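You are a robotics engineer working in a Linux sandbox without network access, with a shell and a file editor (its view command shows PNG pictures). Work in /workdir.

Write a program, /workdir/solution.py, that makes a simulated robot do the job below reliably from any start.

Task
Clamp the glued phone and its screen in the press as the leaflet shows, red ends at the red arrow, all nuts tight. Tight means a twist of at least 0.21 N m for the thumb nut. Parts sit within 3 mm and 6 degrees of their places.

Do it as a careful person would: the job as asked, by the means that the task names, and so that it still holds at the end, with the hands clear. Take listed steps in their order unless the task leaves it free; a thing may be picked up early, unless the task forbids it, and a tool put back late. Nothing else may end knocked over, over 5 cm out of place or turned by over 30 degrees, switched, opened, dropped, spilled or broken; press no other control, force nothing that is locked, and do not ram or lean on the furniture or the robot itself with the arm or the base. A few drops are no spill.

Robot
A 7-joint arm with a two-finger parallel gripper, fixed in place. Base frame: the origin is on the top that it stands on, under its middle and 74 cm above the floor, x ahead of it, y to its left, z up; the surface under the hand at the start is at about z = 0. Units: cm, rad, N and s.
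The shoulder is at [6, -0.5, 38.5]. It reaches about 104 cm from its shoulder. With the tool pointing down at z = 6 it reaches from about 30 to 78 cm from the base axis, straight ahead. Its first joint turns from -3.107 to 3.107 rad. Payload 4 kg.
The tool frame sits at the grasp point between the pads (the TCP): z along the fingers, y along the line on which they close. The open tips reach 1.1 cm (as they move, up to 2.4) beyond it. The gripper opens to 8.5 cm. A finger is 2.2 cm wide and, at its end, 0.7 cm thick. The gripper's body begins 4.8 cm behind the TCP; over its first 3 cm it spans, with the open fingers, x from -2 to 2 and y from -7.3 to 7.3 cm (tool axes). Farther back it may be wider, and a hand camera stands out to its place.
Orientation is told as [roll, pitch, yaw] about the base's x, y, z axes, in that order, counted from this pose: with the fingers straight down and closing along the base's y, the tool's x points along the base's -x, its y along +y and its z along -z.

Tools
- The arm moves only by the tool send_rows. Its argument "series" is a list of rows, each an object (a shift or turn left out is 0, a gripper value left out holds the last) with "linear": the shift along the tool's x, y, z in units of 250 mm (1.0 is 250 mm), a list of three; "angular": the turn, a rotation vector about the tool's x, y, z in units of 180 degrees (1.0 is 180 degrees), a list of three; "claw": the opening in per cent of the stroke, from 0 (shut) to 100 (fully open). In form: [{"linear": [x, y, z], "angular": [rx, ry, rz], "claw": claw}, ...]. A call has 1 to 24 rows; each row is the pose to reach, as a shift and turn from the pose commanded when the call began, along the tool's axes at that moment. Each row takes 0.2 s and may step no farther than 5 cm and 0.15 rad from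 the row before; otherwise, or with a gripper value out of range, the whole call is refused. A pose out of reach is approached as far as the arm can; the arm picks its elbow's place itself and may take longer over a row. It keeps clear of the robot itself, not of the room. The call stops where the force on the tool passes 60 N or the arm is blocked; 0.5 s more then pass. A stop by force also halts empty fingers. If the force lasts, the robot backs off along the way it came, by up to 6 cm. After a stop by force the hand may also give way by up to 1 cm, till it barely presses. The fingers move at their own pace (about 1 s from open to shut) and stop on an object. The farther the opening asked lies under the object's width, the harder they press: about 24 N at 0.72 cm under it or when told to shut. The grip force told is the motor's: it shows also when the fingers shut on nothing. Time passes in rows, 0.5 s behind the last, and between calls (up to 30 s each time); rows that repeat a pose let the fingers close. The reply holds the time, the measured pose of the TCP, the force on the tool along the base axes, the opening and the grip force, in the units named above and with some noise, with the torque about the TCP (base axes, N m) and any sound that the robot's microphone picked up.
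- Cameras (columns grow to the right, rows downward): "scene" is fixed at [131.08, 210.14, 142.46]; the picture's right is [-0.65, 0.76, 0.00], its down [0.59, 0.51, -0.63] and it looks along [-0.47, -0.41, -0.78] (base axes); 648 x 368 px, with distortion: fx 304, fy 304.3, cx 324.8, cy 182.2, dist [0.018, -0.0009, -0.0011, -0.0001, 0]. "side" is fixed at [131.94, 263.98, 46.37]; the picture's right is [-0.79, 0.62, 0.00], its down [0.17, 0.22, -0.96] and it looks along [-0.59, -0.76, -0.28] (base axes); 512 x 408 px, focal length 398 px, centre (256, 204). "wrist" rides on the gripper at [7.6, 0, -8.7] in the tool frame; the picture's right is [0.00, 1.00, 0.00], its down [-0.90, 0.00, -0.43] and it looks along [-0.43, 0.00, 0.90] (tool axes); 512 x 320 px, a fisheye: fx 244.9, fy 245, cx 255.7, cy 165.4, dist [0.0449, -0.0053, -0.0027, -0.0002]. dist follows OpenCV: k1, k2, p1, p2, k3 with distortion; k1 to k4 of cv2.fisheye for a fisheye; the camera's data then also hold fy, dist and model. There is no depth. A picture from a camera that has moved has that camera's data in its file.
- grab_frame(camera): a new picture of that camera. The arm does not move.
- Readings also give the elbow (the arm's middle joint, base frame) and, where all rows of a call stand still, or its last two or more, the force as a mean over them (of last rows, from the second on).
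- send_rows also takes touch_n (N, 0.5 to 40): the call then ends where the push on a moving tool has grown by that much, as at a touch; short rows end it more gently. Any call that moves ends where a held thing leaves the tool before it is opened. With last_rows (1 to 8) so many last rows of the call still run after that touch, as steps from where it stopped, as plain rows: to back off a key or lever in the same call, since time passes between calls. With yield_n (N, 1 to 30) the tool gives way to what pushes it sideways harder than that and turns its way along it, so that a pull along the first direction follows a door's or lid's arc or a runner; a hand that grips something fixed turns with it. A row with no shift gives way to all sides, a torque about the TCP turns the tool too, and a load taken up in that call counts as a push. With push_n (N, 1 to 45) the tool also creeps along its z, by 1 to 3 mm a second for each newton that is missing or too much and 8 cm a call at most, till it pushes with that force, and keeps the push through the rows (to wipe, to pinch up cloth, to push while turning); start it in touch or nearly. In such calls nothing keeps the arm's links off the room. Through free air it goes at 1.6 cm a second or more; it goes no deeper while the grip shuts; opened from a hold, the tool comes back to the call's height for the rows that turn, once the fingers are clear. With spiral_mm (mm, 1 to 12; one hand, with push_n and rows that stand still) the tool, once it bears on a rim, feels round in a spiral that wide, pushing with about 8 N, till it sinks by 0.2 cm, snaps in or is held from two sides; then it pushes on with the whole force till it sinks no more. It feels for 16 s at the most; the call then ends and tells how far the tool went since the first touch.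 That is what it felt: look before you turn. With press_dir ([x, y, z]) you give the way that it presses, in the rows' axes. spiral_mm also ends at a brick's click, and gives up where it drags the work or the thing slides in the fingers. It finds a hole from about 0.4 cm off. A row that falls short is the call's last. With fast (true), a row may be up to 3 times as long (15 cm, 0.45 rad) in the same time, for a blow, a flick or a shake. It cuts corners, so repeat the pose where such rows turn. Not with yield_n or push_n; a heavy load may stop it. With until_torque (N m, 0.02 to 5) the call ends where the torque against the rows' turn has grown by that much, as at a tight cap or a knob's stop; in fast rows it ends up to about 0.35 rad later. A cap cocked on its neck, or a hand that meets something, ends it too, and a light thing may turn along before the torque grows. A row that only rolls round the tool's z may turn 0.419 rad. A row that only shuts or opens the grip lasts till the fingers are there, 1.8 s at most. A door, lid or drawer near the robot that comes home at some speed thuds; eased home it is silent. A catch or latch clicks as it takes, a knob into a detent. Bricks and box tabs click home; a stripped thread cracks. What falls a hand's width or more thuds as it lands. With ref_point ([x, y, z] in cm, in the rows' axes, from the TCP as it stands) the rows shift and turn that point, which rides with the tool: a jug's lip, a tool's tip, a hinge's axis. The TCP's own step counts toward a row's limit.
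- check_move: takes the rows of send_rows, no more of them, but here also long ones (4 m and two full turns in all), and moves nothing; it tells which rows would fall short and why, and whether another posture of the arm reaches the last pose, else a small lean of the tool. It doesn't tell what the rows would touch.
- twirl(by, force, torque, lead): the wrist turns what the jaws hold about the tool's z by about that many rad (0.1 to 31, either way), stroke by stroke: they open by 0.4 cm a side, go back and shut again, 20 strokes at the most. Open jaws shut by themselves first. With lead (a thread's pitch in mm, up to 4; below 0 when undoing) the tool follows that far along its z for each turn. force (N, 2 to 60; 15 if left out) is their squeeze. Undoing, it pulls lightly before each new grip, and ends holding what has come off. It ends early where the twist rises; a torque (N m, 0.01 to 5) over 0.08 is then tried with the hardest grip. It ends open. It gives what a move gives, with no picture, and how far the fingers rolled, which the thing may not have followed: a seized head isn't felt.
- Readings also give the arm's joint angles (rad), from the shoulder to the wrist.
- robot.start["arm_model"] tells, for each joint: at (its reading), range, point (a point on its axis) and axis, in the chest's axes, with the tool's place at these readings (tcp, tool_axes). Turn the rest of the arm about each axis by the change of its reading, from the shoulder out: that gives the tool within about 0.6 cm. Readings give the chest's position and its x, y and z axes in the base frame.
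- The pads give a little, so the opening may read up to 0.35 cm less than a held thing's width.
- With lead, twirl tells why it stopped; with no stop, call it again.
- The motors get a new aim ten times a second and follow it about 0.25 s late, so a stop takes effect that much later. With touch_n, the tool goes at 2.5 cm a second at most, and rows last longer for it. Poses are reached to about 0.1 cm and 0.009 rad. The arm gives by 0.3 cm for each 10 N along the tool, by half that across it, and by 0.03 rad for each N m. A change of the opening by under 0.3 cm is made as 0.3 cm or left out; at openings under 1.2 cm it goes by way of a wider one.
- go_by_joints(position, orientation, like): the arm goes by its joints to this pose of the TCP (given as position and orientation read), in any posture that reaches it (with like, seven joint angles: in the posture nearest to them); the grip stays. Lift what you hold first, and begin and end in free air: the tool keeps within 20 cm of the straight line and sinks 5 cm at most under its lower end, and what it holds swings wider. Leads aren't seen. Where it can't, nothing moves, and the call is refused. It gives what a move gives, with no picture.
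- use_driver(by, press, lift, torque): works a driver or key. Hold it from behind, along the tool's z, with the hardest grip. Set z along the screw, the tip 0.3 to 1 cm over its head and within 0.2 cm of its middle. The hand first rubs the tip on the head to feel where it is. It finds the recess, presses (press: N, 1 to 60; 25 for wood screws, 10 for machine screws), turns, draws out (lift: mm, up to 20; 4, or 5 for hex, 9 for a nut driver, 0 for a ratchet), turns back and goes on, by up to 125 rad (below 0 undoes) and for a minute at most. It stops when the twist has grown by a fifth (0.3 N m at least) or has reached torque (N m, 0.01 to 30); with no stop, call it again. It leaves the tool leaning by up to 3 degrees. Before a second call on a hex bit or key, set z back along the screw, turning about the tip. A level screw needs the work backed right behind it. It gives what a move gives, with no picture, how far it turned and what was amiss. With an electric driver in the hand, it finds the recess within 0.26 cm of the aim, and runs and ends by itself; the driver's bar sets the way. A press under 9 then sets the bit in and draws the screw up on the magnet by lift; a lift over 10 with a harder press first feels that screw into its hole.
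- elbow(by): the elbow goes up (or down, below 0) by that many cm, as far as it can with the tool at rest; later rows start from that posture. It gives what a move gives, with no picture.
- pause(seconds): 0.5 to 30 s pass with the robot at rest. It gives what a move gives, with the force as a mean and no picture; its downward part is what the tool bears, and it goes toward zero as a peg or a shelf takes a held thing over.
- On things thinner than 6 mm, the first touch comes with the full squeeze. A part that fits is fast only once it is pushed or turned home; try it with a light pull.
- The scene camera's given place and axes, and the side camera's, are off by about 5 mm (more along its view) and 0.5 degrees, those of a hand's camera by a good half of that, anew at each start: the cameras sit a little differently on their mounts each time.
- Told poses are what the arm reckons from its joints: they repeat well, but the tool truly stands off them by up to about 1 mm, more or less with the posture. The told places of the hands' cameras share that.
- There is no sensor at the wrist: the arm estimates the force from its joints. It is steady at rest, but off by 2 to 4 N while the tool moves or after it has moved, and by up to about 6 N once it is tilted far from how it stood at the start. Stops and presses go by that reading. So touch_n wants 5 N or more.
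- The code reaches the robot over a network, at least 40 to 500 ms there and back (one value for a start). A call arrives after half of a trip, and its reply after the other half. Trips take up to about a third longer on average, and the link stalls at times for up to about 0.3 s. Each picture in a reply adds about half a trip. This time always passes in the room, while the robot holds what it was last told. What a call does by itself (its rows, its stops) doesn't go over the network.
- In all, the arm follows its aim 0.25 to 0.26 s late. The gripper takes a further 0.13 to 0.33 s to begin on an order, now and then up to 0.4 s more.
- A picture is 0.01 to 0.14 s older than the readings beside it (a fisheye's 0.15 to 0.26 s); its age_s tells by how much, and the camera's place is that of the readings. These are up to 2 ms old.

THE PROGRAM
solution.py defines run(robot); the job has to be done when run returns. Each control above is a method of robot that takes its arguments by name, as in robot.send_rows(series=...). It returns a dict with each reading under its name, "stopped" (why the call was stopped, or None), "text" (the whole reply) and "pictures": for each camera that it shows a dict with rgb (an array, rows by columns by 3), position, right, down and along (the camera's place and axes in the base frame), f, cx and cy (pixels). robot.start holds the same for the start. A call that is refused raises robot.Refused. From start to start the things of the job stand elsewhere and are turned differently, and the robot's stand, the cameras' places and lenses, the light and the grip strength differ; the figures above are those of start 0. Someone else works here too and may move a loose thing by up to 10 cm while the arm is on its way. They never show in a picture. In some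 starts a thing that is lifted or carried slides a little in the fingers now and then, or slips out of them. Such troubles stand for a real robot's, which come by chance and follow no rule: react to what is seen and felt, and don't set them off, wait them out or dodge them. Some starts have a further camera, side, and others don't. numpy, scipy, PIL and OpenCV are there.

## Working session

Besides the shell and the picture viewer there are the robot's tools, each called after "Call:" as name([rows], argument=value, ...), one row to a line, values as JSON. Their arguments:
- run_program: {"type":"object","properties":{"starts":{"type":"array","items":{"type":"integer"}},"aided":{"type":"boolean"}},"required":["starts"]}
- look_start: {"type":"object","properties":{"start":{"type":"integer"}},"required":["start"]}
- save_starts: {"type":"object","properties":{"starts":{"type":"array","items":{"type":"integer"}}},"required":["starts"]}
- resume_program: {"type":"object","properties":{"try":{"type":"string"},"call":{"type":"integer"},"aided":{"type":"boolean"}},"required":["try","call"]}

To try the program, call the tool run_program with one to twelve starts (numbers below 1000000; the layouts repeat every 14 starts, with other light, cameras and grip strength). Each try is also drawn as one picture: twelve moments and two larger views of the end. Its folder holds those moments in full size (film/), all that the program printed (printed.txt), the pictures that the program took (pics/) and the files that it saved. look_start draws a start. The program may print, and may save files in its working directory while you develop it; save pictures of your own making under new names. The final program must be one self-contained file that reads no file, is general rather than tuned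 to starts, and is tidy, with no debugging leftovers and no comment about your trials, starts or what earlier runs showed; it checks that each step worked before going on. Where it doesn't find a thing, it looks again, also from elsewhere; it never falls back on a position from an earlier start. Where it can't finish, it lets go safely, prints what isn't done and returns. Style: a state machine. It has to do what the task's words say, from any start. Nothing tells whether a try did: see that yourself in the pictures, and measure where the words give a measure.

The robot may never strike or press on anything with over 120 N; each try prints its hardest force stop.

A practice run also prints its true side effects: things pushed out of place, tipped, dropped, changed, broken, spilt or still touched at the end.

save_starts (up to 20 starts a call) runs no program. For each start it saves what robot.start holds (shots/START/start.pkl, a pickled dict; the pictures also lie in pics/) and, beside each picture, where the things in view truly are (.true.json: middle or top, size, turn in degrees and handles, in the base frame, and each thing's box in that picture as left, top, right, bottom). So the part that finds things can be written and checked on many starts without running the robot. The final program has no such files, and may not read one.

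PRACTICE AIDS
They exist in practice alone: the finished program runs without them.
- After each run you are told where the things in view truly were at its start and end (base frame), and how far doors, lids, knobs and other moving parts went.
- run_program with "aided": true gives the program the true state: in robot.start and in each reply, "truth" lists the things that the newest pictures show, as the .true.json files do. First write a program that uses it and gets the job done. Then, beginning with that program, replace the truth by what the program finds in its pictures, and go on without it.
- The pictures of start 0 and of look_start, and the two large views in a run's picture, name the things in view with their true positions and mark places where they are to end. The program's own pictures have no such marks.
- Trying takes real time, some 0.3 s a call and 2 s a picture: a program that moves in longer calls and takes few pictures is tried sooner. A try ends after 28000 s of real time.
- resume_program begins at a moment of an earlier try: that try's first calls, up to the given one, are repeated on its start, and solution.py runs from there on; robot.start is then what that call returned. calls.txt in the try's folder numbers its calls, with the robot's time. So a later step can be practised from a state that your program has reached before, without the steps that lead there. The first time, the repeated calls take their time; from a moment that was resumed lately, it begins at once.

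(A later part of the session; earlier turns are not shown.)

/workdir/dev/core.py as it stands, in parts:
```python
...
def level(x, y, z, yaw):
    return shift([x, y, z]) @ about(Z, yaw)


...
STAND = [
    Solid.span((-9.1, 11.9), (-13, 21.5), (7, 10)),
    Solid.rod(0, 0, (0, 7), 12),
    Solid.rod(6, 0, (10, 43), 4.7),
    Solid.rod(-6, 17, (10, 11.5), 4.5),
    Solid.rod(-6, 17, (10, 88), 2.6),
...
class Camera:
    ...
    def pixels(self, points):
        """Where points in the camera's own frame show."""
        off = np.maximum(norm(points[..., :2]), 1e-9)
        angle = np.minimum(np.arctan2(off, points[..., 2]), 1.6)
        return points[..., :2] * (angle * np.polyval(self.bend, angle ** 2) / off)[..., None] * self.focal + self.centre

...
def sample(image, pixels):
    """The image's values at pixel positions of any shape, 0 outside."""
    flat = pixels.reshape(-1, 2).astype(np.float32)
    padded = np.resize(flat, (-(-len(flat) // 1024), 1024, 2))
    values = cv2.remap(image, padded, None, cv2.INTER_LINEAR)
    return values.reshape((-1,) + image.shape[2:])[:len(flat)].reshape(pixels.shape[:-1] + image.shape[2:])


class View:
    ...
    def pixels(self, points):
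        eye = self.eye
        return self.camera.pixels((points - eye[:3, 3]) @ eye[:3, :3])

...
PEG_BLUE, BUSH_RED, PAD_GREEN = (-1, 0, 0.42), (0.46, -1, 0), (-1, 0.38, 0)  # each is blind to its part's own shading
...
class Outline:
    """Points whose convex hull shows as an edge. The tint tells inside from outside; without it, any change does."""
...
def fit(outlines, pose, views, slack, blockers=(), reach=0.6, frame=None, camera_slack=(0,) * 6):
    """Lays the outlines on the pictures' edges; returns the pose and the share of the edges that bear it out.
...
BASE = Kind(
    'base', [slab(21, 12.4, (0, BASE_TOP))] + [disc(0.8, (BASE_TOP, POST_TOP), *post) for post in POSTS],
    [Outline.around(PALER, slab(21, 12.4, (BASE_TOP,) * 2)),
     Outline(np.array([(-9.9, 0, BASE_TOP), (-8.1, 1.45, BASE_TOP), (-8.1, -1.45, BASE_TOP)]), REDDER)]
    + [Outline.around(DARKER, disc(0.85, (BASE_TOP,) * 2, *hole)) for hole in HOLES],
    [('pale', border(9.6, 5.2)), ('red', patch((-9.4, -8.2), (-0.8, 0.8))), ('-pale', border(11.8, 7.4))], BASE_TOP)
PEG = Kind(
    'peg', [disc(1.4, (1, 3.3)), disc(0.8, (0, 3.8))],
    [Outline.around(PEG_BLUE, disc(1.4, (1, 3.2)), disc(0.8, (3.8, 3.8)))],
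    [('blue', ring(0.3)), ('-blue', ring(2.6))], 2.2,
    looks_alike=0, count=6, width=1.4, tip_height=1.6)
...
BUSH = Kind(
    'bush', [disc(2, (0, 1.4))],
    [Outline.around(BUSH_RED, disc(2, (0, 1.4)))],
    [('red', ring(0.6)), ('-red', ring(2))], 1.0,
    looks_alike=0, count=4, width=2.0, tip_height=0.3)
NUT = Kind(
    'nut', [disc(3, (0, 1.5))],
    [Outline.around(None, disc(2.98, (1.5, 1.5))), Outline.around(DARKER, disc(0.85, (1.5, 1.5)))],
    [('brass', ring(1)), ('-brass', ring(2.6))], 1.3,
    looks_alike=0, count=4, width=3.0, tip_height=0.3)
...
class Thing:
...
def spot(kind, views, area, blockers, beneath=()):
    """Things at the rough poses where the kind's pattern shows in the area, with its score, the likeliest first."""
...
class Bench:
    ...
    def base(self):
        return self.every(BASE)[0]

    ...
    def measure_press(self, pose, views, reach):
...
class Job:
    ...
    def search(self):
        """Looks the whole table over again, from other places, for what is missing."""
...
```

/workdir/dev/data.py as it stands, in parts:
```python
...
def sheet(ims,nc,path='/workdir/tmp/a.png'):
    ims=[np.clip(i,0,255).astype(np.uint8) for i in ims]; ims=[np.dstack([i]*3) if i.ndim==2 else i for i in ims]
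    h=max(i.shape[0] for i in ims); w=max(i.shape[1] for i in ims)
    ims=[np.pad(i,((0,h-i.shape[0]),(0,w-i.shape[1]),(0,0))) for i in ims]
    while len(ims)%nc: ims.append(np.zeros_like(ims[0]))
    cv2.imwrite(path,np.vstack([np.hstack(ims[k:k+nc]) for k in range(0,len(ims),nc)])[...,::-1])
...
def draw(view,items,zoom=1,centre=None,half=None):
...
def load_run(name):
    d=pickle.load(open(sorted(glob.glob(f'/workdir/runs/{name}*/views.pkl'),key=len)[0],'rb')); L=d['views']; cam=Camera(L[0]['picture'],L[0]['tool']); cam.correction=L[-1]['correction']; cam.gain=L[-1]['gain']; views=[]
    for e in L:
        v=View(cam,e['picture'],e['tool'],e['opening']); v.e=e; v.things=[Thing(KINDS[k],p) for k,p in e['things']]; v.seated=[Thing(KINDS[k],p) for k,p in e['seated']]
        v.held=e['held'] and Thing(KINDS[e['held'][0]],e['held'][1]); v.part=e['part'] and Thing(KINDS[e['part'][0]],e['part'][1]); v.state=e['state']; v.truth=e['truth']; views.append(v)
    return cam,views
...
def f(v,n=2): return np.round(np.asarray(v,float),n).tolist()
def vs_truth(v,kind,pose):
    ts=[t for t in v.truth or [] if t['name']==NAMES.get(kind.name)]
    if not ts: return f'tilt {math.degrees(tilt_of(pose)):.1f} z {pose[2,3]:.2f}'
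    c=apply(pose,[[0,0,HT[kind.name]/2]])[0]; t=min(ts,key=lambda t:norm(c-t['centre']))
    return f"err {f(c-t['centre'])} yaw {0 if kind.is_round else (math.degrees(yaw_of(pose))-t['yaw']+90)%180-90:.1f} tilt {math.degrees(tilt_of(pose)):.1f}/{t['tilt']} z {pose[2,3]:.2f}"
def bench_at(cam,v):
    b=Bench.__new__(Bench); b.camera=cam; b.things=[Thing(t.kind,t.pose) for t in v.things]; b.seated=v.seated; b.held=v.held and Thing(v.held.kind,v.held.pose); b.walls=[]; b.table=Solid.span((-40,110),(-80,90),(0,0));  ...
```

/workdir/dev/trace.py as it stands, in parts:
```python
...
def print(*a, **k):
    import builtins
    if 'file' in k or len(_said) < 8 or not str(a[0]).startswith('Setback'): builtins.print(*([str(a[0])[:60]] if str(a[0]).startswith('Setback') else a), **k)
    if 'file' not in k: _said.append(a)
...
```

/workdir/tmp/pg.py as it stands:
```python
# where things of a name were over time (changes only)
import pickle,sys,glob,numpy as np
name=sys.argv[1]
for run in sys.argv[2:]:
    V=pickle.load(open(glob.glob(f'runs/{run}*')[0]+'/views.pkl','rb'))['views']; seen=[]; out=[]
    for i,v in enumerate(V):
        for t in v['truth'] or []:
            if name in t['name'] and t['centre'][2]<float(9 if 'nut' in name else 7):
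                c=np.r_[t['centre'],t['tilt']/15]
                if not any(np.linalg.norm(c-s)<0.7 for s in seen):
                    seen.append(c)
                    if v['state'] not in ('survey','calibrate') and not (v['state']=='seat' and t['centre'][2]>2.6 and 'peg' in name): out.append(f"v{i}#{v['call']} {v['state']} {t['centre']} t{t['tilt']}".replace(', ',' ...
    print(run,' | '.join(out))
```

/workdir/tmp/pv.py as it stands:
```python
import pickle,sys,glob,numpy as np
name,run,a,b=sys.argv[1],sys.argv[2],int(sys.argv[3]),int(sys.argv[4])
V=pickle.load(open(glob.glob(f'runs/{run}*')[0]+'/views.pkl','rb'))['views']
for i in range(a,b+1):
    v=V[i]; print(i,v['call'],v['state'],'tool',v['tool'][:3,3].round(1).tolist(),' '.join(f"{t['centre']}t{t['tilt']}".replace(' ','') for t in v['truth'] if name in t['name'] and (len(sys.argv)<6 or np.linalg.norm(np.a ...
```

View /workdir/tmp/a.png

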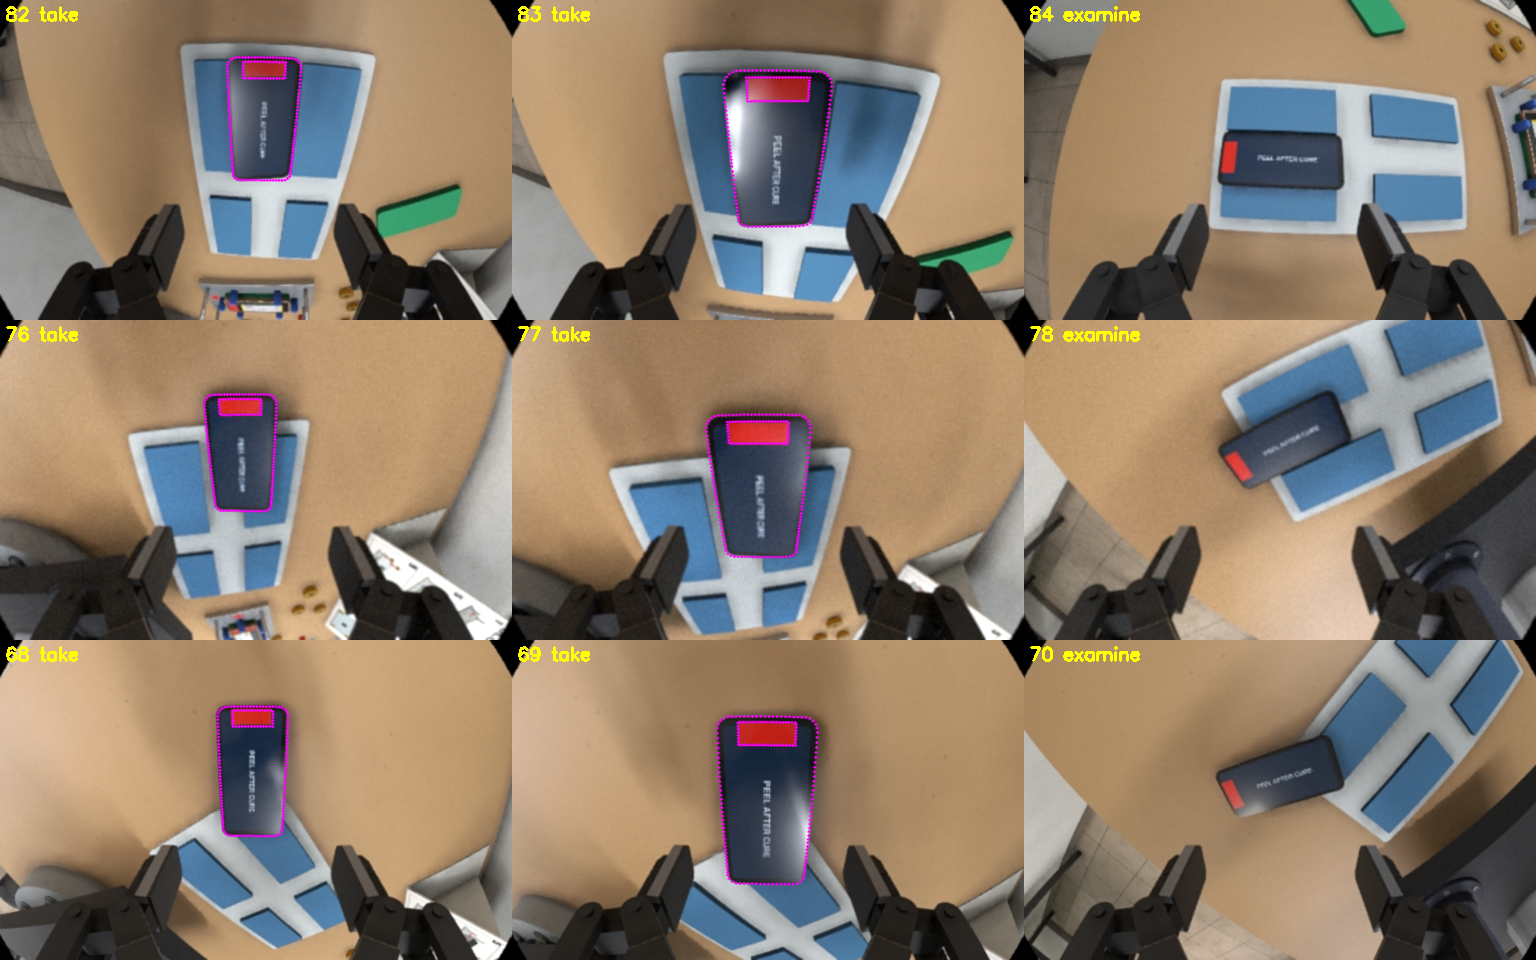

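```bash
cd /workdir; cat dev/data.py dev/mock.py; cat dev/src/45_fit.py; sed -n '1,127p' dev/src/40_camera.py
```

```text
import sys,os,pickle,glob,numpy as np,cv2
sys.path.insert(0,'/workdir/dev')
from core import *
def load_survey(path):
    log=pickle.load(open(path,'rb')); cam=Camera(log[0]['picture'],log[0]['tool'])
    views=[View(cam,e['picture'],e['tool'],e['opening']) for e in log]; cam.balance(views[:4])
    truth=[]
    for e in log:
        tr=e.get('truth') or []
        for t in tr:
            if not any(o['name']==t['name'] and np.hypot(*(np.array(o['centre'][:2])-t['centre'][:2]))<1.0 for o in truth): truth.append(t)
    return cam,views,truth
def sheet(ims,nc,path='/workdir/tmp/a.png'):
    ims=[np.clip(i,0,255).astype(np.uint8) for i in ims]; ims=[np.dstack([i]*3) if i.ndim==2 else i for i in ims]
    h=max(i.shape[0] for i in ims); w=max(i.shape[1] for i in ims)
    ims=[np.pad(i,((0,h-i.shape[0]),(0,w-i.shape[1]),(0,0))) for i in ims]
    while len(ims)%nc: ims.append(np.zeros_like(ims[0]))
    cv2.imwrite(path,np.vstack([np.hstack(ims[k:k+nc]) for k in range(0,len(ims),nc)])[...,::-1])
def load_close(folder,names,opening=8.5):
    views=[];cam=None;truth=[]
    for n in names:
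        d=pickle.load(open(f'/workdir/runs/{folder}/{n}.pkl','rb')); p=d['pictures']['wrist']; op=opening
        if os.path.exists(f'/workdir/runs/{folder}/{n}_r.pkl'): op=pickle.load(open(f'/workdir/runs/{folder}/{n}_r.pkl','rb'))['opening']
        if cam is None:
            st=pickle.load(open(f'/workdir/shots/{folder.split("start")[1]}/start.pkl','rb')); T=shift(st['position'])@turn(Rotation.from_euler('xyz',st['orientation']).as_rotvec())@UPRIGHT_TOOL
            cam=Camera(st['pictures']['wrist'],T)
        v=View(cam,p,told_place(p)@invert(cam.mount),op); v.truth=d.get('truth'); views.append(v)
    cam.balance(views)
    return cam,views
def draw(view,items,zoom=1,centre=None,half=None):
    im=np.clip(view.colours*160,0,255).astype(np.uint8); o=np.zeros(2)
    if centre is not None:
        p=view.pixels(np.array(centre,float)); h=int(245/norm(centre-view.eye[:3,3])*half); o=np.round(p)-h
        im=cv2.warpAffine(im,np.float32([[1,0,-o[0]],[0,1,-o[1]]]),(2*h,2*h)); zoom=zoom/(2*h)
    im=cv2.resize(im,None,fx=zoom,fy=zoom,interpolation=cv2.INTER_CUBIC)
    for outlines,pose in items:
        for ol in outlines:
            for q in view.pixels(ol.moved(pose).trace(view.eye[:3,3])[0]): cv2.circle(im,tuple(((q-o+.5)*zoom*4-2).astype(int).tolist()),3,(255,0,255),-1,cv2.LINE_AA,2)
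    return im
def true_pose(t):
    return level(*t['centre'][:2],t['centre'][2]-t['size'][2]/2,math.radians(t['yaw']))
def rectify(view,pose,hx,hy,z,res):
    ax,ay=np.arange(-hx,hx,res)+res/2,np.arange(-hy,hy,res)+res/2
    return np.ascontiguousarray(sample(view.colours,view.pixels(apply(pose,grid(ax,ay,[z])))).reshape(len(ax),-1,3).transpose(1,0,2)[::-1]*160)
KINDS={k.name:k for k in FIXTURES+PARTS}
def load_run(name):
    d=pickle.load(open(sorted(glob.glob(f'/workdir/runs/{name}*/views.pkl'),key=len)[0],'rb')); L=d['views']; cam=Camera(L[0]['picture'],L[0]['tool']); cam.correction=L[-1]['correction']; cam.gain=L[-1]['gain']; views=[]
    for e in L:
        v=View(cam,e['picture'],e['tool'],e['opening']); v.e=e; v.things=[Thing(KINDS[k],p) for k,p in e['things']]; v.seated=[Thing(KINDS[k],p) for k,p in e['seated']]
        v.held=e['held'] and Thing(KINDS[e['held'][0]],e['held'][1]); v.part=e['part'] and Thing(KINDS[e['part'][0]],e['part'][1]); v.state=e['state']; v.truth=e['truth']; views.append(v)
    return cam,views
def show(v,size=384,half=None):
    if v.held: t=Thing(v.held.kind,v.tool@v.held.pose)
    elif v.state=='take' or not v.seated and v.part: t=v.part
    else: t=[t for t in v.things if t.kind is BASE][0]
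    items=[(t.kind.outlines,t.pose)]+[(BASE.outlines,b.pose) for b in v.things if b.kind is BASE and b is not t]
    return draw(v,items,size,t.middle,half or norm(t.kind.body[0].extent)+2)
NAMES = {'base': 'press base', 'peg': 'stop peg', 'pad': 'silicone pad', 'phone': 'glued phone', 'screen': 'new screen', 'plate': 'clear press plate', 'bush': 'spring bush', 'nut': 'thumb nut'}
HT = dict(base=8.2, peg=3.8, pad=1, phone=.7, screen=.25, plate=3.8, bush=1.4, nut=1.5)
def f(v,n=2): return np.round(np.asarray(v,float),n).tolist()
def vs_truth(v,kind,pose):
    ts=[t for t in v.truth or [] if t['name']==NAMES.get(kind.name)]
    if not ts: return f'tilt {math.degrees(tilt_of(pose)):.1f} z {pose[2,3]:.2f}'
    c=apply(pose,[[0,0,HT[kind.name]/2]])[0]; t=min(ts,key=lambda t:norm(c-t['centre']))
    return f"err {f(c-t['centre'])} yaw {0 if kind.is_round else (math.degrees(yaw_of(pose))-t['yaw']+90)%180-90:.1f} tilt {math.degrees(tilt_of(pose)):.1f}/{t['tilt']} z {pose[2,3]:.2f}"
def bench_at(cam,v):
    b=Bench.__new__(Bench); b.camera=cam; b.things=[Thing(t.kind,t.pose) for t in v.things]; b.seated=v.seated; b.held=v.held and Thing(v.held.kind,v.held.pose); b.walls=[]; b.table=Solid.span((-40,110),(-80,90),(0,0)); return b
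import sys,pickle,numpy as np
sys.path.insert(0,'/workdir/dev')
from core import *
class Mock:
    class Refused(Exception): pass
    def __init__(s,n):
        s.start=pickle.load(open(f'/workdir/shots/{n}/start.pkl','rb')); s.k=Kinematics(s.start); s.q=np.array(s.start['joint angles']); s.op=8.51; s.calls=0
    def rep(s,stopped=None):
        T=s.k.forward(s.q)[0]; s.calls+=1
        return {'stopped':stopped,'position':T[:3,3].tolist(),'orientation':Rotation.from_matrix((T@UPRIGHT_TOOL)[:3,:3]).as_euler('xyz').tolist(),'joint angles':s.q.tolist(),'opening':s.op,'grasp_force':0,'text':'','contact_force':[0,0,0]}
    def pause(s,seconds): return s.rep()
    def go_by_joints(s,position,orientation,like): s.q=np.array(like); return s.rep()
    def send_rows(s,series,**kw):
        T=s.k.forward(s.q)[0]
        for r in series:
            s.q,ok=s.k.solve(T@shift(np.array(r['linear'])*25)@turn(np.array(r['angular'])*np.pi),s.q,spare=0)
            if 'claw' in r: s.op=r['claw']*.0852
        return s.rep()
    def grab_frame(s,camera): return {'pictures':s.start['pictures']}
# ---------------------------------------------------------------------------- measuring by outlines

BLUER, REDDER, PALER, DARKER = (-1, 0, 1), (1, -1, 0), (0, 0, 1), (0, -0.6, 0)
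PEG_BLUE, BUSH_RED, PAD_GREEN = (-1, 0, 0.42), (0.46, -1, 0), (-1, 0.38, 0)  # each is blind to its part's own shading
GLARE = 0.4  # by so many pixels an outline may show too wide or too narrow all round


@dataclass
class Outline:
    """Points whose convex hull shows as an edge. The tint tells inside from outside; without it, any change does."""
    points: np.ndarray
    tint: tuple = None

    @classmethod
    def around(cls, tint, *solids):
        return cls(np.vstack([solid.skin() for solid in solids]), tint)

    def moved(self, pose):
        return Outline(apply(pose, self.points), self.tint)

    def trace(self, eye):
        """Points along the edge as it shows from the eye, some three pixels apart."""
        rays = self.points - eye
        ahead = unit(rays.mean(0))
        across = unit(np.cross(ahead, np.eye(3)[np.abs(ahead).argmin()]))
        flat = rays @ np.c_[across, np.cross(ahead, across)] / np.maximum(rays @ ahead, 0.1)[:, None]
        hull = cv2.convexHull(flat.astype(np.float32), returnPoints=False).ravel()
        loop = rays[np.r_[hull, hull[0]]]
        along = np.r_[0, np.cumsum(norm(np.diff(unit(loop), axis=0)))]
        places = np.linspace(0, along[-1], int(np.clip(along[-1] / 0.012, 10, 120)), endpoint=False)
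        return [eye + np.stack([np.interp(places + nudge, along, axis) for axis in loop.T], 1) for nudge in (1e-4, 1e-3)]


def find_edges(view, pose, outlines, blockers, reach):
    """Rows of: a point on an outline, its normal, the pixel where the edge is, how clear it is, which outline."""
    eye, rows = view.eye[:3, 3], []
    for index, outline in enumerate(outlines):
        placed = outline.moved(pose)
        points, ahead = placed.trace(eye)
        pixels = view.pixels(points)
        normals = unit(view.pixels(ahead) - pixels)[:, ::-1] * (1, -1)
        normals *= np.sign((normals * (pixels - pixels.mean(0))).sum())
        span = max(reach * view.camera.focal[0] / norm(points - eye).mean(), 1.5)
        offsets = np.arange(-round(2 * span) - 3, round(2 * span) + 4) / 2
        lines = pixels[:, None] + offsets[:, None] * normals[:, None]
        colours = sample(view.colours, lines)
        steps = colours[:, :-4] - colours[:, 4:]
        steps = norm(steps) / 1.5 if outline.tint is None else steps @ outline.tint
        steps *= sample(view.mask, lines[:, 2:-2]) > 0.99
        peaks = (steps[:, 1:-1] >= steps[:, :-2]) & (steps[:, 1:-1] > steps[:, 2:])
        best = (peaks * steps[:, 1:-1].clip(0, 0.35) / (1 + (offsets[3:-3] / span) ** 2)).argmax(1)
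        before, peak, after = (steps[np.arange(len(best)), best + k] for k in range(3))
        offset = offsets[best + 3] + np.clip(0.25 * (after - before) / np.maximum(2 * peak - before - after, 1e-6), -0.3, 0.3)
        clear = ramp(peak, 0.04, 0.14) * peaks[np.arange(len(best)), best]
        found = np.c_[apply(invert(pose), points), normals, pixels + offset[:, None] * normals, clear, np.full(len(clear), index)]
        rows.append(found[view.shows(points, blockers)])
    return np.vstack(rows)


def twist(values):
    return shift(values[:3]) @ turn(values[3:])


def fit(outlines, pose, views, slack, blockers=(), reach=0.6, frame=None, camera_slack=(0,) * 6):
    """Lays the outlines on the pictures' edges; returns the pose and the share of the edges that bear it out.

    The slack tells how far the pose may be off, along and about the axes of the frame. With camera_slack,
    the camera's place on the hand is measured as well.
    """
    frame = shift(pose[:3, 3]) if frame is None else frame
    camera, scales = views[0].camera, np.r_[slack, camera_slack]
    local, correction, values = invert(frame) @ pose, camera.correction, np.zeros(12)

    def settle(values):
        camera.correction = correction @ twist(values[6:] * scales[6:])
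        return frame @ twist(values[:6] * scales[:6]) @ local

    def misses(values):
        placed = settle(values)
        return np.concatenate([((view.pixels(apply(placed, rows[:, :3])) - rows[:, 5:7]) * rows[:, 3:5]).sum(1)
                               for view, rows in zip(views, edges)])

    for span in (reach, reach, reach / 2, reach / 4, 0.1, 0.05):
        edges = [find_edges(view, settle(values), outlines, blockers, span) for view in views]
        (clear, owner), miss = np.vstack(edges)[:, 7:].T, misses(values)
        if clear.sum() < 6:
            settle(0 * values)
            return pose, 0.0
        slopes = np.stack([(misses(values + 1e-3 * step) - miss) * 1e3 if scale else 0 * miss
                           for step, scale in zip(np.eye(12), scales)], 1)
        slopes = np.c_[slopes, GLARE * (owner[:, None] == np.arange(len(outlines)))]
        unknowns = np.r_[values, np.zeros(len(outlines))]
        for _ in range(5):
            spread = max(0.5, 1.5 * np.median(np.abs(miss[clear > 0])))
            weights = clear / (1 + (miss / spread) ** 2) ** 2 / (1 + spread ** 2)
            change = -np.linalg.solve(slopes.T * weights @ slopes + np.eye(len(unknowns)), slopes.T @ (weights * miss) + unknowns)
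            unknowns, miss = unknowns + change, miss + slopes @ change
        values = unknowns[:12]
    return settle(values), float((clear * (np.abs(miss) < 1)).sum() / max(len(clear), 12))


# ---------------------------------------------------------------------------- the wrist camera

TABLE_COLOUR = np.array([1.22, 1.0, 0.75])


def ramp(values, zero, one):
    return np.clip((values - zero) / (one - zero), 0, 1)


def told_place(picture):
    axes = np.stack([picture['right'], picture['down'], picture['along']], 1)
    return shift(picture['position']) @ turn(Rotation.from_matrix(axes).as_rotvec())


class Camera:
    """The fisheye lens, its place on the hand and its colour balance."""

    def __init__(self, picture, tool):
        self.focal = np.array([picture['f'], picture['fy']])
        self.centre = np.array([picture['cx'], picture['cy']])
        self.bend = np.r_[picture['dist'][::-1], 1]
        self.size = np.array(picture['rgb'].shape[1::-1])
        self.mount = invert(tool) @ told_place(picture)
        self.correction = np.eye(4)
        self.gain = TABLE_COLOUR / (185, 148, 105)
        self.masks = {}

    def pixels(self, points):
        """Where points in the camera's own frame show."""
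        off = np.maximum(norm(points[..., :2]), 1e-9)
        angle = np.minimum(np.arctan2(off, points[..., 2]), 1.6)
        return points[..., :2] * (angle * np.polyval(self.bend, angle ** 2) / off)[..., None] * self.focal + self.centre

    @cached_property
    def rays(self):
        """Where the pixels of a picture of half the size look, in the camera's own frame."""
        flat = (grid(*(np.arange(0.5, size, 2) for size in self.size[::-1]))[:, ::-1] - self.centre) / self.focal
        angles = np.linspace(0, 1.5, 100)
        angle = np.interp(norm(flat), angles * np.polyval(self.bend, angles ** 2), angles)
        return np.c_[unit(flat) * np.sin(angle)[:, None], np.cos(angle)]

    def mask(self, opening):
        """1 where the picture shows the room, 0 on the fingers and outside the lens's circle."""
        key = round(opening, 1), self.correction.tobytes()
        if key not in self.masks:
            circle = cv2.circle(np.zeros(self.size[::-1], np.uint8), self.centre.astype(int).tolist(), int(1.1 * self.focal[0]), 1, -1)
            hand = finger_solids(opening) + [PALM[0].moved(shift([-0.4, 0, -0.1]))]
            self.masks[key] = self.uncovered(hand) * cv2.erode(circle, np.ones((9, 9)), borderValue=0)
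        return self.masks[key]

    def uncovered(self, solids):
        """1 where the picture is clear of these solids, which ride with the tool."""
        eye = self.mount @ self.correction
        hidden = np.any([solid.hides(eye[:3, 3], apply(eye, 50 * self.rays)) for solid in solids], axis=0)
        mask = cv2.resize(np.float32(~hidden).reshape(self.size[1] // 2, -1), self.size.tolist(), interpolation=cv2.INTER_NEAREST)
        return cv2.erode(mask, np.ones((7, 7)))

    def balance(self, views):
        """Scales the colours so that the table's wood gets its known colour."""
        colours = np.vstack([view.rgb[view.mask > 0][::7] for view in views]).astype(float)
        red, green, blue = colours.T
        warmth = (red - blue) / (red + blue + 1)
        wood = colours[(warmth > 0.19) & (warmth < 0.42) & (np.abs(2 * green - red - blue) < 0.4 * (red - blue)) & (red > 60)]
        if len(wood) > 500:
            unclipped = wood[wood[:, 0] < 250]
            tint = np.median(unclipped / unclipped[:, 1:2], 0)
            self.gain = TABLE_COLOUR / (tint * np.median(wood[:, 1]))


def sample(image, pixels):
    """The image's values at pixel positions of any shape, 0 outside."""
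    flat = pixels.reshape(-1, 2).astype(np.float32)
    padded = np.resize(flat, (-(-len(flat) // 1024), 1024, 2))
    values = cv2.remap(image, padded, None, cv2.INTER_LINEAR)
    return values.reshape((-1,) + image.shape[2:])[:len(flat)].reshape(pixels.shape[:-1] + image.shape[2:])


class View:
    """One picture, with the place that it was taken from."""

    def __init__(self, camera, picture, tool, opening):
        self.camera, self.tool, self.opening = camera, tool, opening
        self.rgb, self.told = picture['rgb'], told_place(picture)
        self.mask = camera.mask(opening)

    @property
    def eye(self):
        return self.told @ self.camera.correction

    def without(self, load):
        """The same picture with what the hand holds left out."""
        view = copy.copy(self)
        view.mask = self.mask * self.camera.uncovered(load)
        return view

    def pixels(self, points):
        eye = self.eye
        return self.camera.pixels((points - eye[:3, 3]) @ eye[:3, :3])

    def shows(self, points, blockers=()):
        seen = sample(self.mask, self.pixels(points)) > 0.99
        for solid in blockers:
            seen &= ~solid.hides(self.eye[:3, 3], points)
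        return seen

    @cached_property
    def colours(self):
        return cv2.GaussianBlur(self.rgb.astype(np.float32), (0, 0), 0.6) * self.camera.gain.astype(np.float32)

    @cached_property
    def shades(self):
        """How well each pixel fits each named colour, from 0 to 1."""
        red, green, blue = np.moveaxis(self.colours + 0.03, -1, 0)
        u, v = np.log(red / green), np.log(green / blue)
        neutral = ramp(np.abs(u), 0.14, 0.08) * ramp(np.abs(v), 0.2, 0.13)
        return {
            'wood': ramp(np.abs(u - 0.2), 0.22, 0.12) * ramp(v, 0.12, 0.19) * ramp(v, 0.55, 0.4),
            'blue': ramp(v, -0.32, -0.44),
            'navy': ramp(v, -0.03, -0.1),
            'red': ramp(u, 0.38, 0.6) * ramp(v, 0.5, 0.35),
            'green': ramp(u, -0.3, -0.55) * ramp(v, 0.1, 0.25),
            'brass': ramp(v - u, 0.17, 0.35) * ramp(u, -0.2, -0.1),
            'pale': neutral * ramp(green, 0.5, 0.7),
            'dark': ramp(green, 0.62, 0.42),
        }
```

```bash
cd /workdir; for s in 46 48 49; do echo == $s; ./lg 022_start$s SLIDE | sed -n '1,/^TAKE\|^RECOVER/p' | sed -e 's/ g [0-9.]* op/ op/; s/ ([0-9]*s)//; s/ t [0-9]* \[/ [/; s/ left [0-9]*//' | grep -v "^CHOOSE\|fit [np]\|missing\|things" | head -16 | cut -c1-140;  ./lg 022_start$s | grep -B1 SLIDE | grep move; done; ./lg 022_start46 SLIDE | grep -A3 "^TAKE\|^SEAT\|^EXAM\|^SEARCH" | grep "fit base\|^[A-Z]" | head -12 | cut -c1-120
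```

```text
== 46
SLIDE_PRESS #590 nut
  #591  {'claw': 60} [22.1,14.31,12.51] F [-2,1,2] op 5.08 
  fit base v133x1 s=0.87 d=[-0.09,0.16,0.01] r=[0,0,0] z=0.03 err [0.03,-0.14,0.03] yaw -0.6 tilt 0.0/0
  #596  {t10} [31.45,18.37,8.54] F [-3,-1,1] op 5.08 
  #597  {'claw': 26} [31.42,18.4,8.57] F [-4,1,2] op 3.15 
  #598  {t40} [32.96,21.04,8.39] F [-12,-14,2] op 3.15 
  #600  {t40} [33.56,22.06,8.42] F [-11,-17,-3] op 3.15 
  #601  {'claw': 60} [33.57,22.05,8.4] F [-2,0,1] op 5.12 
  #602   [34.1,22.88,20.03] F [-3,2,1] op 5.12 
  #604   [33.59,21.89,19.6] F [-3,1,3] op 5.08 
  move cost 0.2 at [31.5,18.2,8.6] lean 12 q [0.6,0.5,0,2,0,0.8,0] pull [2.2,3.8,0]
EXAMINE #604 nut
  move cost 0.3 at [17.4,46,2.6] lean 0 q [0.9,0.9,-0.6,1.7,0.7,0.8,2] 
TAKE #613 nut
  move cost 0.2 at [31.5,18.2,8.6] lean 12 q [0.6,0.5,0,2,0,0.8,0] pull [2.2,3.8,0]
== 48
SLIDE_PRESS #603 nut
  #604  {'claw': 60} [27.68,-3.17,12.78] F [-2,1,-1] op 5.08 
  fit base v136x1 s=0.98 d=[0.03,0.04,0.01] r=[0,0,0.2] z=-0.03 err [-0.08,-0.03,-0.03] yaw 0.4 tilt 0.0/0
  #609  {t10} [37.66,-2.07,8.53] F [-3,0,-1] op 5.08 
  #610  {'claw': 26} [37.65,-2.06,8.55] F [-3,1,0] op 3.16 
  #611  {t40} [39.62,-4.23,8.52] F [-18,18,4] op 3.16 
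  #613  {t40} [41.2,-5.65,8.52] F [-11,8,0] op 3.16 
AFTER_SETBACK #614 nut the arm fell short
RECOVER #614 nut
  move cost 0.1 at [37.6,-2.1,8.5] lean 12 q [-0.1,0.5,0,2,0,0.8,0.1] pull [3.1,-3.1,0]
== 49
SLIDE_PRESS #546 nut
  #547  {'claw': 60} [30.02,5.86,12.42] F [-2,0,-1] op 5.16 
  fit base v127x1 s=0.97 d=[0.09,-0.02,0.02] r=[0,0,0] z=-0.02 err [-0.02,0,-0.02] yaw 0.2 tilt 0.0/0
  #552  {t10} [36.05,13.9,8.54] F [-1,0,0] op 5.16 
  #553  {'claw': 26} [36.05,13.89,8.54] F [-1,0,-1] op 3.16 
  #554  {t40} [36.18,13.97,8.5] F [-17,-4,4] op 3.16 
  #556  {t40} [37.78,14.31,8.54] F [-13,-5,2] op 3.16 
  #557  {'claw': 60} [37.77,14.31,8.53] F [-1,0,0] op 5.08 
  #558   [38.39,14.55,19.63] F [-1,1,-1] op 5.08 
  #560   [37.82,14.41,19.57] F [0,1,-2] op 5.08 
  move cost 0.1 at [36,13.9,8.5] lean 12 q [0.4,0.5,0,2,-0.1,0.8,-0.2] pull [1.4,0.4,0]
EXAMINE #560 nut
  move cost 0.3 at [34,41.1,2.6] lean 0 q [1,0.8,0,1.7,0,0.7,0.9] 
TAKE #569 nut
  move cost 0.1 at [36,13.9,8.5] lean 12 q [0.4,0.5,0,2,-0.1,0.8,-0.2] pull [1.4,0.4,0]
EXAMINE #604 nut left 4 (1166s)
CHOOSE #613 nut left 4 (1176s)
TAKE #613 nut left 4 (1179s)
SEAT #629 nut left 4 (1204s)
  fit base v140x1 s=0.26 d=[-0.2,0.12,0] r=[0,0,-0.3] z=0.03 err [0.57,0.84,0.03] yaw -0.9 tilt 0.0/0
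AFTER_SETBACK #631 nut left 4 (1207s) the base is not where it was
SEAT #635 nut left 4 (1212s)
  fit base v142x1 s=0.32 d=[-0.32,0.03,0] r=[0,0,-0.4] z=0.03 err [0.44,0.74,0.03] yaw -1.0 tilt 0.0/0
AFTER_SETBACK #637 nut left 4 (1214s) the base is not where it was
EXAMINE #646 nut left 4 (1232s)
CHOOSE #655 nut left 4 (1244s)
EXAMINE #655 nut left 4 (1244s)
```

```bash
cd /workdir; ./py tmp/pv.py "press base" 022_start49 127 200 | awk '{k=$8; if(k!=p && k!="") {printf "%s #%s %s %s | ", $1,$2,$3,$8; p=k}}'; echo; ./tw 022_start49 | grep -v "move cost" | sed -e 's/ g [0-9.]* op/ op/; s/ ([0-9]*s)//; s/ left [0-9]*//; s/.force.: 60,.torque.://; s/12.566370614359172/4pi/; s/6.283185307179586/2pi/' | head -32 | cut -c1-150
```

```text
127 #551 slide_press [35.9,13.9,4.1]t0 | 128 #563 examine [37.4,14.2,4.1]t0 | 166 #728 examine [36.8,14.0,4.1]t0 | 196 #863 examine [37.6,17.9,4.1]t0 | 
AFTER_SETBACK #299 screen the fingers missed the screen
AFTER_SETBACK #382 plate the plate is not where it was
  #595 {4pi, 0.15} op 4.41  12.566 5 [-0.34,-0.01,-0.03] [0.002,0.017,-2.763] [0.74,0.7,0.06,2.14,-0.1,0.29,-0.22]
  #599 {4pi, 0.15} op 4.21  12.566 5 [-0.06,0.03,-0.06] [0.003,-0.014,0.386] [1.2,0.8,0.71,2.16,-1.06,0.57,-2.43]
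  #603 {8.214908998820858, 0.15} op 4.15  8.221 4 [-0.14,-0.06,0.06] [-0.017,-0.005,1.59] [1.01,0.74,0.43,2.15,-0.8,0.39,-1.48]
  #634 {4pi, 0.15} op 4.47  12.566 5 [0.07,-0.12,0.02] [-0.002,-0.01,0.634] [0.46,0.71,0.45,2.21,-0.87,0.39,-1.78]
  #638 {4pi, 0.15} op 4.52  12.566 5 [-0.23,-0.21,0.02] [0.012,0.019,0.635] [0.54,0.76,0.57,2.19,-0.93,0.48,-1.73]
  #642 {11.383072952464499, 0.15} op 4.35  11.38 5 [0.01,-0.2,0.03] [0.01,-0.002,1.819] [0.33,0.71,0.27,2.19,-0.58,0.32,-0.88]
  #670 {4pi, 0.15} op 4.15  12.566 5 [-0.13,-0.09,0.03] [0.005,-0.007,0.638] [0.98,0.86,0.68,1.93,-0.88,0.68,-2.25]
  #674 {4pi, 0.15} op 4.21  12.566 5 [-0.21,-0.06,-0.08] [0.007,0.01,0.634] [0.98,0.87,0.67,1.91,-0.86,0.69,-2.28]
  #678 {4pi, 0.15} op 4.21  12.566 5 [-0.21,-0.12,-0.02] [0.003,0.009,0.63] [0.98,0.87,0.68,1.91,-0.87,0.69,-2.28]
  #710 {4pi, 0.15} op 4.15  12.566 5 [-0.22,0.04,0.0] [0.004,0.017,-3.021] [-0.16,0.72,-0.54,2.47,1.55,0.35,-1.68]
  #714 {4pi, 0.15} op 4.15  12.566 5 [-0.02,0.14,0.0] [-0.007,-0.016,0.117] [0.24,0.65,-0.0,2.48,-1.21,-0.01,-2.06]
  #718 {12.257532445731231, 0.15} op 0.0 the grip shut on nothing 1.484 2 [-0.18,-0.17,0.03] [0.002,-0.007,-1.365] [1.01,1.78,2.07,2.45,-1.32,
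AFTER_SETBACK #718  the grip shut on nothing
REACH_NUT #736 
AFTER_SETBACK #740  the nut does not show on its post
REACH_NUT #753 
AFTER_SETBACK #757  the nut does not show on its post
REACH_NUT #770 
AFTER_SETBACK #774 nut the nut does not show on its post
AFTER_SETBACK #792 nut the nut is not where it was
AFTER_SETBACK #812 nut the nut is not where it was
AFTER_SETBACK #833 nut the nut is not where it was
AFTER_SETBACK #857 nut stopped in row 11: the held thing left the tool; the commanded pose is now the measured one
AFTER_SETBACK #875 nut the nut is not where it was
AFTER_SETBACK #926 nut the base is not to be seen
AFTER_SETBACK #961 nut the base is not to be seen
```

```bash
cd /workdir; tmp/lc 022_start52 590 680 | grep -v "^CHOOSE\|t10}" | head -50 | cut -c1-140; ./py tmp/pg.py bush 022_start52 | cut -c1-900
```

```text
SEARCH #612 bush
  things []
  missing {'bush': 1} walls 2
SEARCH #643 bush
  things []
  missing {'bush': 1} walls 2
GIVE_UP #676 bush
RECOVER #676 bush
022_start52 v94#401 seat [22.8,21.0,6.0] t1 | v101#432 seat [40.4,31.0,6.0] t0 | v108#466 seat [22.4,30.0,5.8] t1 | v111#480 take [83.3,36.3,0.7] t0 | v118#510 examine [39.4,29.8,2.1] t0
```

```bash
cd /workdir; cat > tmp/p1.py <<'E'
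from data import *
ims=[]
for run,ids in (('022_start46',[134,135,136]),('022_start49',[166,167,168])):
    cam,V=load_run(run); vs=[V[i] for i in ids]; b=bench_at(cam,vs[0]); print(run,[v.state for v in vs],'prior',vs_truth(vs[0],BASE,b.base.pose))
    for reach in (0.5,1.0,1.5,2.5):
        p,s=b.measure_press(b.base.pose,vs,reach); print(' reach',reach,round(s,2),vs_truth(vs[0],BASE,p))
    for r,sc in spot(BASE,vs,b.table,STAND)[:4]:
        p,s=b.measure_press(r.pose,vs,1.5); print('  rough',round(float(sc),2),vs_truth(vs[0],BASE,r.pose),'->',round(s,2),vs_truth(vs[0],BASE,p))
    p,s=b.measure_press(b.base.pose,vs,0.5)
    ims+=[draw(v,[(BASE.outlines[:1],p)]+[(t.kind.outlines[:1],p@t.pose) for t in b.seated if t.kind in (BUSH,NUT)],1) for v in vs]
sheet(ims,3)
E
./py tmp/p1.py
```

```text
022_start46 ['examine', 'examine', 'examine'] prior err [0.77, 0.72, 0.03] yaw -0.6 tilt 0.0/0 z 0.03
 reach 0.5 0.38 err [0.77, 0.97, -0.01] yaw -0.9 tilt 0.0/0 z -0.01
 reach 1.0 0.83 err [-0.06, -0.05, 0.01] yaw -0.9 tilt 0.0/0 z 0.01
 reach 1.5 0.84 err [-0.06, -0.05, 0.0] yaw -0.9 tilt 0.0/0 z 0.00
 reach 2.5 0.84 err [-0.06, -0.05, 0.0] yaw -0.9 tilt 0.0/0 z 0.00
  rough 0.17 err [-2.2, -2.4, 0.0] yaw 24.3 tilt 0.0/0 z 0.00 -> 0.07 err [-1.59, -2.26, -0.0] yaw 18.0 tilt 0.0/0 z -0.00
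  rough 0.17 err [-3.8, -2.4, 0.0] yaw 34.7 tilt 0.0/0 z 0.00 -> 0.03 err [-4.06, -2.55, -0.0] yaw 30.6 tilt 0.0/0 z -0.00
  rough 0.16 err [-0.2, -3.2, 0.0] yaw 8.9 tilt 0.0/0 z 0.00 -> 0.37 err [-1.49, -1.93, -0.04] yaw -0.8 tilt 0.0/0 z -0.04
  rough 0.13 err [-7.4, -3.6, 0.0] yaw 60.4 tilt 0.0/0 z 0.00 -> 0.03 err [-7.42, -3.34, -0.0] yaw 53.9 tilt 0.0/0 z -0.00
022_start49 ['examine', 'examine', 'examine'] prior err [0.54, 0.27, -0.02] yaw -12.2 tilt 0.0/0 z -0.02
 reach 0.5 0.12 err [0.6, 0.07, -0.01] yaw -13.4 tilt 0.0/0 z -0.01
 reach 1.0 0.12 err [0.22, 0.4, -0.02] yaw -10.0 tilt 0.0/0 z -0.02
 reach 1.5 0.78 err [-0.03, 0.06, -0.04] yaw 0.1 tilt 0.0/0 z -0.04
 reach 2.5 0.78 err [-0.03, 0.06, -0.04] yaw 0.1 tilt 0.0/0 z -0.04
```

View /workdir/tmp/a.png

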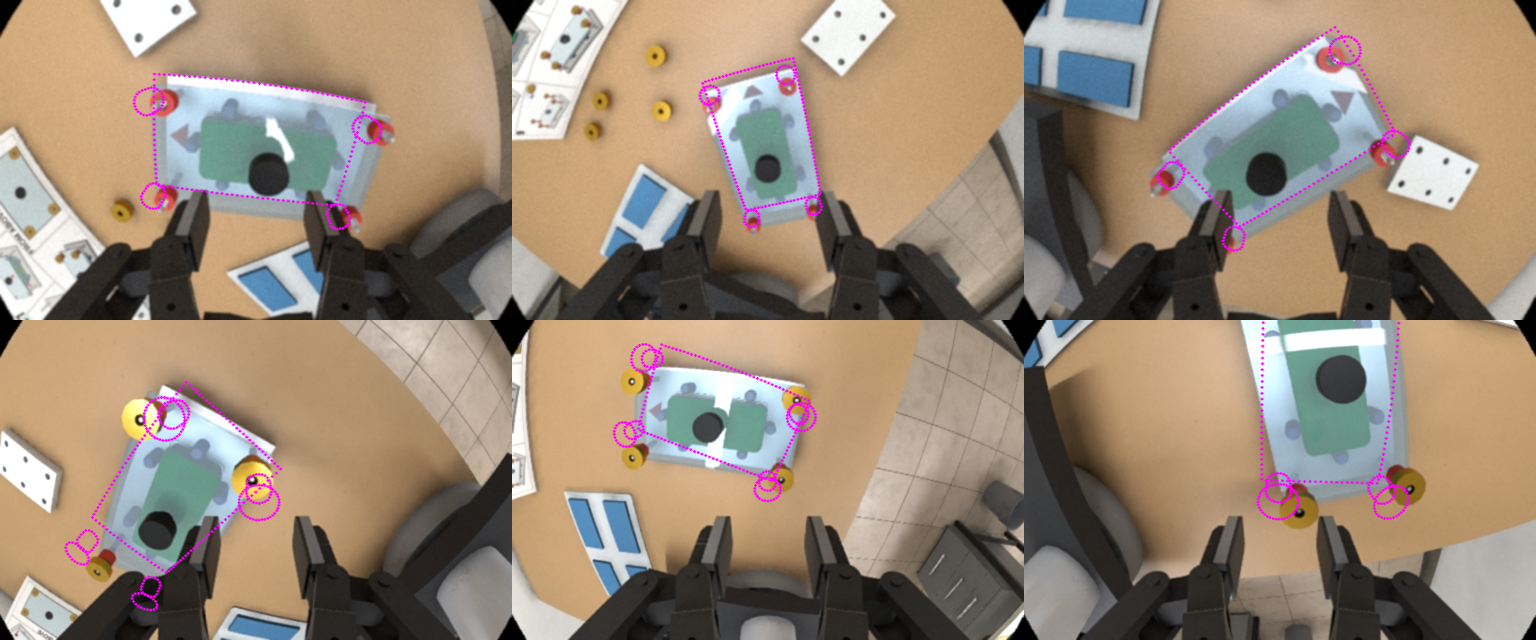

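```bash
cd /workdir; cat > tmp/p2.py <<'E'
from data import *
import re
cam,V=load_run('022_start42')
for i in (15,16,17,52,53,54,55):
    v=V[i]; t=Thing(PEG,level(56.3,8.8,1.1,0)); o=[]
    for tint in (PEG_BLUE,None,(0,-0.7,0.7),(-0.5,-0.4,0.6)):
        p,s=fit([Outline(PEG.outlines[0].points,tint)],t.pose,[v],t.slack,(),0.9); o.append(f'{s:.2f} {vs_truth(v,PEG,p)[4:24]}')
    print(i,f(sample(v.colours,v.pixels(np.array([[56.2,8.9,3.2],[59,8.5,1]])))),' | '.join(o))
print('j6 before -> after twirl (r of post)')
rows=[]
for p in glob.glob('/workdir/runs/02[12]*/log.txt')+glob.glob('/workdir/runs/019*/log.txt'):
    last=None
    for l in open(p):
        m=re.search(r'move cost .* q (\[.*?\])',l)
        if m: last=eval(m[1])
        m=re.search(r"twirl \{'by': ([-\d.]+).* t \d+ (\[.*?\]).*(\[[^\[]*\])\s*$",l)
        if m:
            q=eval(m[3]); P=eval(m[2]); r=np.hypot(P[0]-6,P[1])
            if r<31: rows.append((p[14:25],round(r),round(float(m[1])),last[5],q[5],round(q[2],1)))
            last=q
for k in sorted(set(r[:2] for r in rows)): print(k,' '.join(f'{r[2]}:{r[3]}>{r[4]}' for r in rows if r[:2]==k))
E
./py tmp/p2.py
```

```text
15 [[0.27, 0.5, 0.89], [0.36, 1.03, 0.7]] 0.28 [-0.11, 0.19, 0.11]  | 0.86 [0.02, 0.04, 0.08] y | 1.00 [0.03, 0.05, 0.07] y | 0.81 [0.04, 0.06, 0.06] y
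16 [[0.27, 0.51, 0.9], [0.4, 1.11, 0.77]] 0.00 [0.1, -0.1, 0.1] yaw | 0.93 [0.04, 0.03, 0.09] y | 1.00 [0.03, 0.03, 0.09] y | 1.00 [0.03, 0.04, 0.09] y
17 [[0.3, 0.56, 1.07], [0.37, 1.07, 0.73]] 0.51 [0.01, 0.04, 0.07] y | 0.99 [0.01, 0.06, 0.08] y | 1.00 [0.0, 0.05, 0.07] ya | 1.00 [0.01, 0.05, 0.07] y
52 [[0.3, 0.56, 1.03], [0.35, 1.02, 0.68]] 0.29 [0.02, 0.01, 0.09] y | 0.94 [0.02, 0.05, 0.08] y | 1.00 [0.02, 0.06, 0.08] y | 0.99 [0.02, 0.06, 0.06] y
53 [[0.68, 0.91, 1.41], [0.4, 1.09, 0.75]] 0.00 [0.1, -0.1, 0.1] yaw | 0.41 [-0.06, -0.17, 0.1]  | 1.00 [-0.0, 0.05, 0.06] y | 1.00 [0.0, 0.05, 0.07] ya
54 [[0.25, 0.45, 0.82], [0.35, 1.02, 0.69]] 0.00 [0.1, -0.1, 0.1] yaw | 1.00 [0.03, 0.01, 0.09] y | 1.00 [0.04, 0.03, 0.08] y | 0.98 [0.04, 0.04, 0.08] y
55 [[0.3, 0.56, 1.07], [0.37, 1.05, 0.72]] 0.29 [0.08, 0.02, 0.09] y | 0.95 [0.04, 0.03, 0.09] y | 1.00 [0.03, 0.04, 0.08] y | 1.00 [0.03, 0.05, 0.07] y
j6 before -> after twirl (r of post)
('019_start18', 21) 13:0.21>0.33 13:0.33>0.21 13:0.8>0.66 13:0.8>0.29 13:0.29>0.05 13:0.8>0.05 13:0.8>0.07 13:0.07>0.08 13:0.08>0.04
('019_start18', 22) 13:0.5>0.21 13:0.21>0.21
('019_start18', 25) 13:0.8>0.64 13:0.8>0.47 13:0.8>0.49 13:0.49>0.39 13:0.39>0.43 13:0.43>0.6 13:0.8>0.52 13:0.52>0.51 13:0.8>0.63 13:0.8>0.5 13:0.8>0.63
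('019_start20', 22) 13:0.8>0.1 13:0.1>0.17 13:0.17>0.27 13:0.27>0.32 13:0.32>0.32 -6:0.32>0.06 13:0.06>0.23 13:0.23>0.2 13:0.2>0.31 13:0.31>0.34 13:0.34>0.36 -6:0.36>0.1 13:0.1>0.28 13:0.28>0.34 13:0.34>0.38 13:0.38>0.38 -6:0.38>0.08 13:0.08>0.28 13:0.28>0.33 13:0.33>0.33 13:0.33>0.33 -6:0.33>0.07 13:0.07>0.31 13:0.31>0.35 13:0.35>0.16
('019_start20', 28) 13:0.8>0.32 13:0.32>0.43 13:0.43>0.41
('019_start24', 27) 13:0.8>0.26 13:0.26>0.23 13:0.23>0.22 13:0.8>0.71 13:0.8>0.73 13:0.8>0.71 13:0.8>0.73
('019_start33', 23) 13:0.5>0.01 13:0.01>0.28 13:0.28>0.28 13:0.28>-0.02 13:-0.02>-0.0 13:0.8>0.52 13:0.8>0.7
('019_start33', 30) 13:0.8>0.31 13:0.31>0.24 13:0.24>0.22 13:0.8>0.65 13:0.8>0.71
('019_start35', 24) 13:0.4>-0.02
('019_start35', 25) 13:-0.02>-0.07 13:-0.07>-0.29 13:0.8>0.6 13:0.8>0.72 13:0.8>0.72 13:0.8>0.68
('021_start18', 25) 13:0.8>0.29 13:0.29>0.08 13:0.08>0.1 6:0.8>0.7 6:0.8>0.71 6:0.8>0.64 6:0.8>0.61 6:0.8>0.58 6:0.8>0.59 6:0.8>0.55 6:0.8>0.56 6:0.8>0.6
('021_start18', 28) 13:0.8>0.28 13:0.28>0.36 13:0.36>0.4 6:0.8>0.75 6:0.8>0.19 6:0.8>0.26 6:0.8>0.74 6:0.8>0.43 6:0.8>0.75 6:0.8>0.74 6:0.8>0.75 6:0.8>0.74
('022_start48', 26) 13:0.8>0.33 13:0.33>0.39 12:0.39>0.34 6:0.8>0.65 6:0.8>0.7 6:0.8>0.71
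('022_start49', 26) 13:0.8>0.35 13:0.35>-0.01
('022_start49', 27) 12:-0.01>2.05
```

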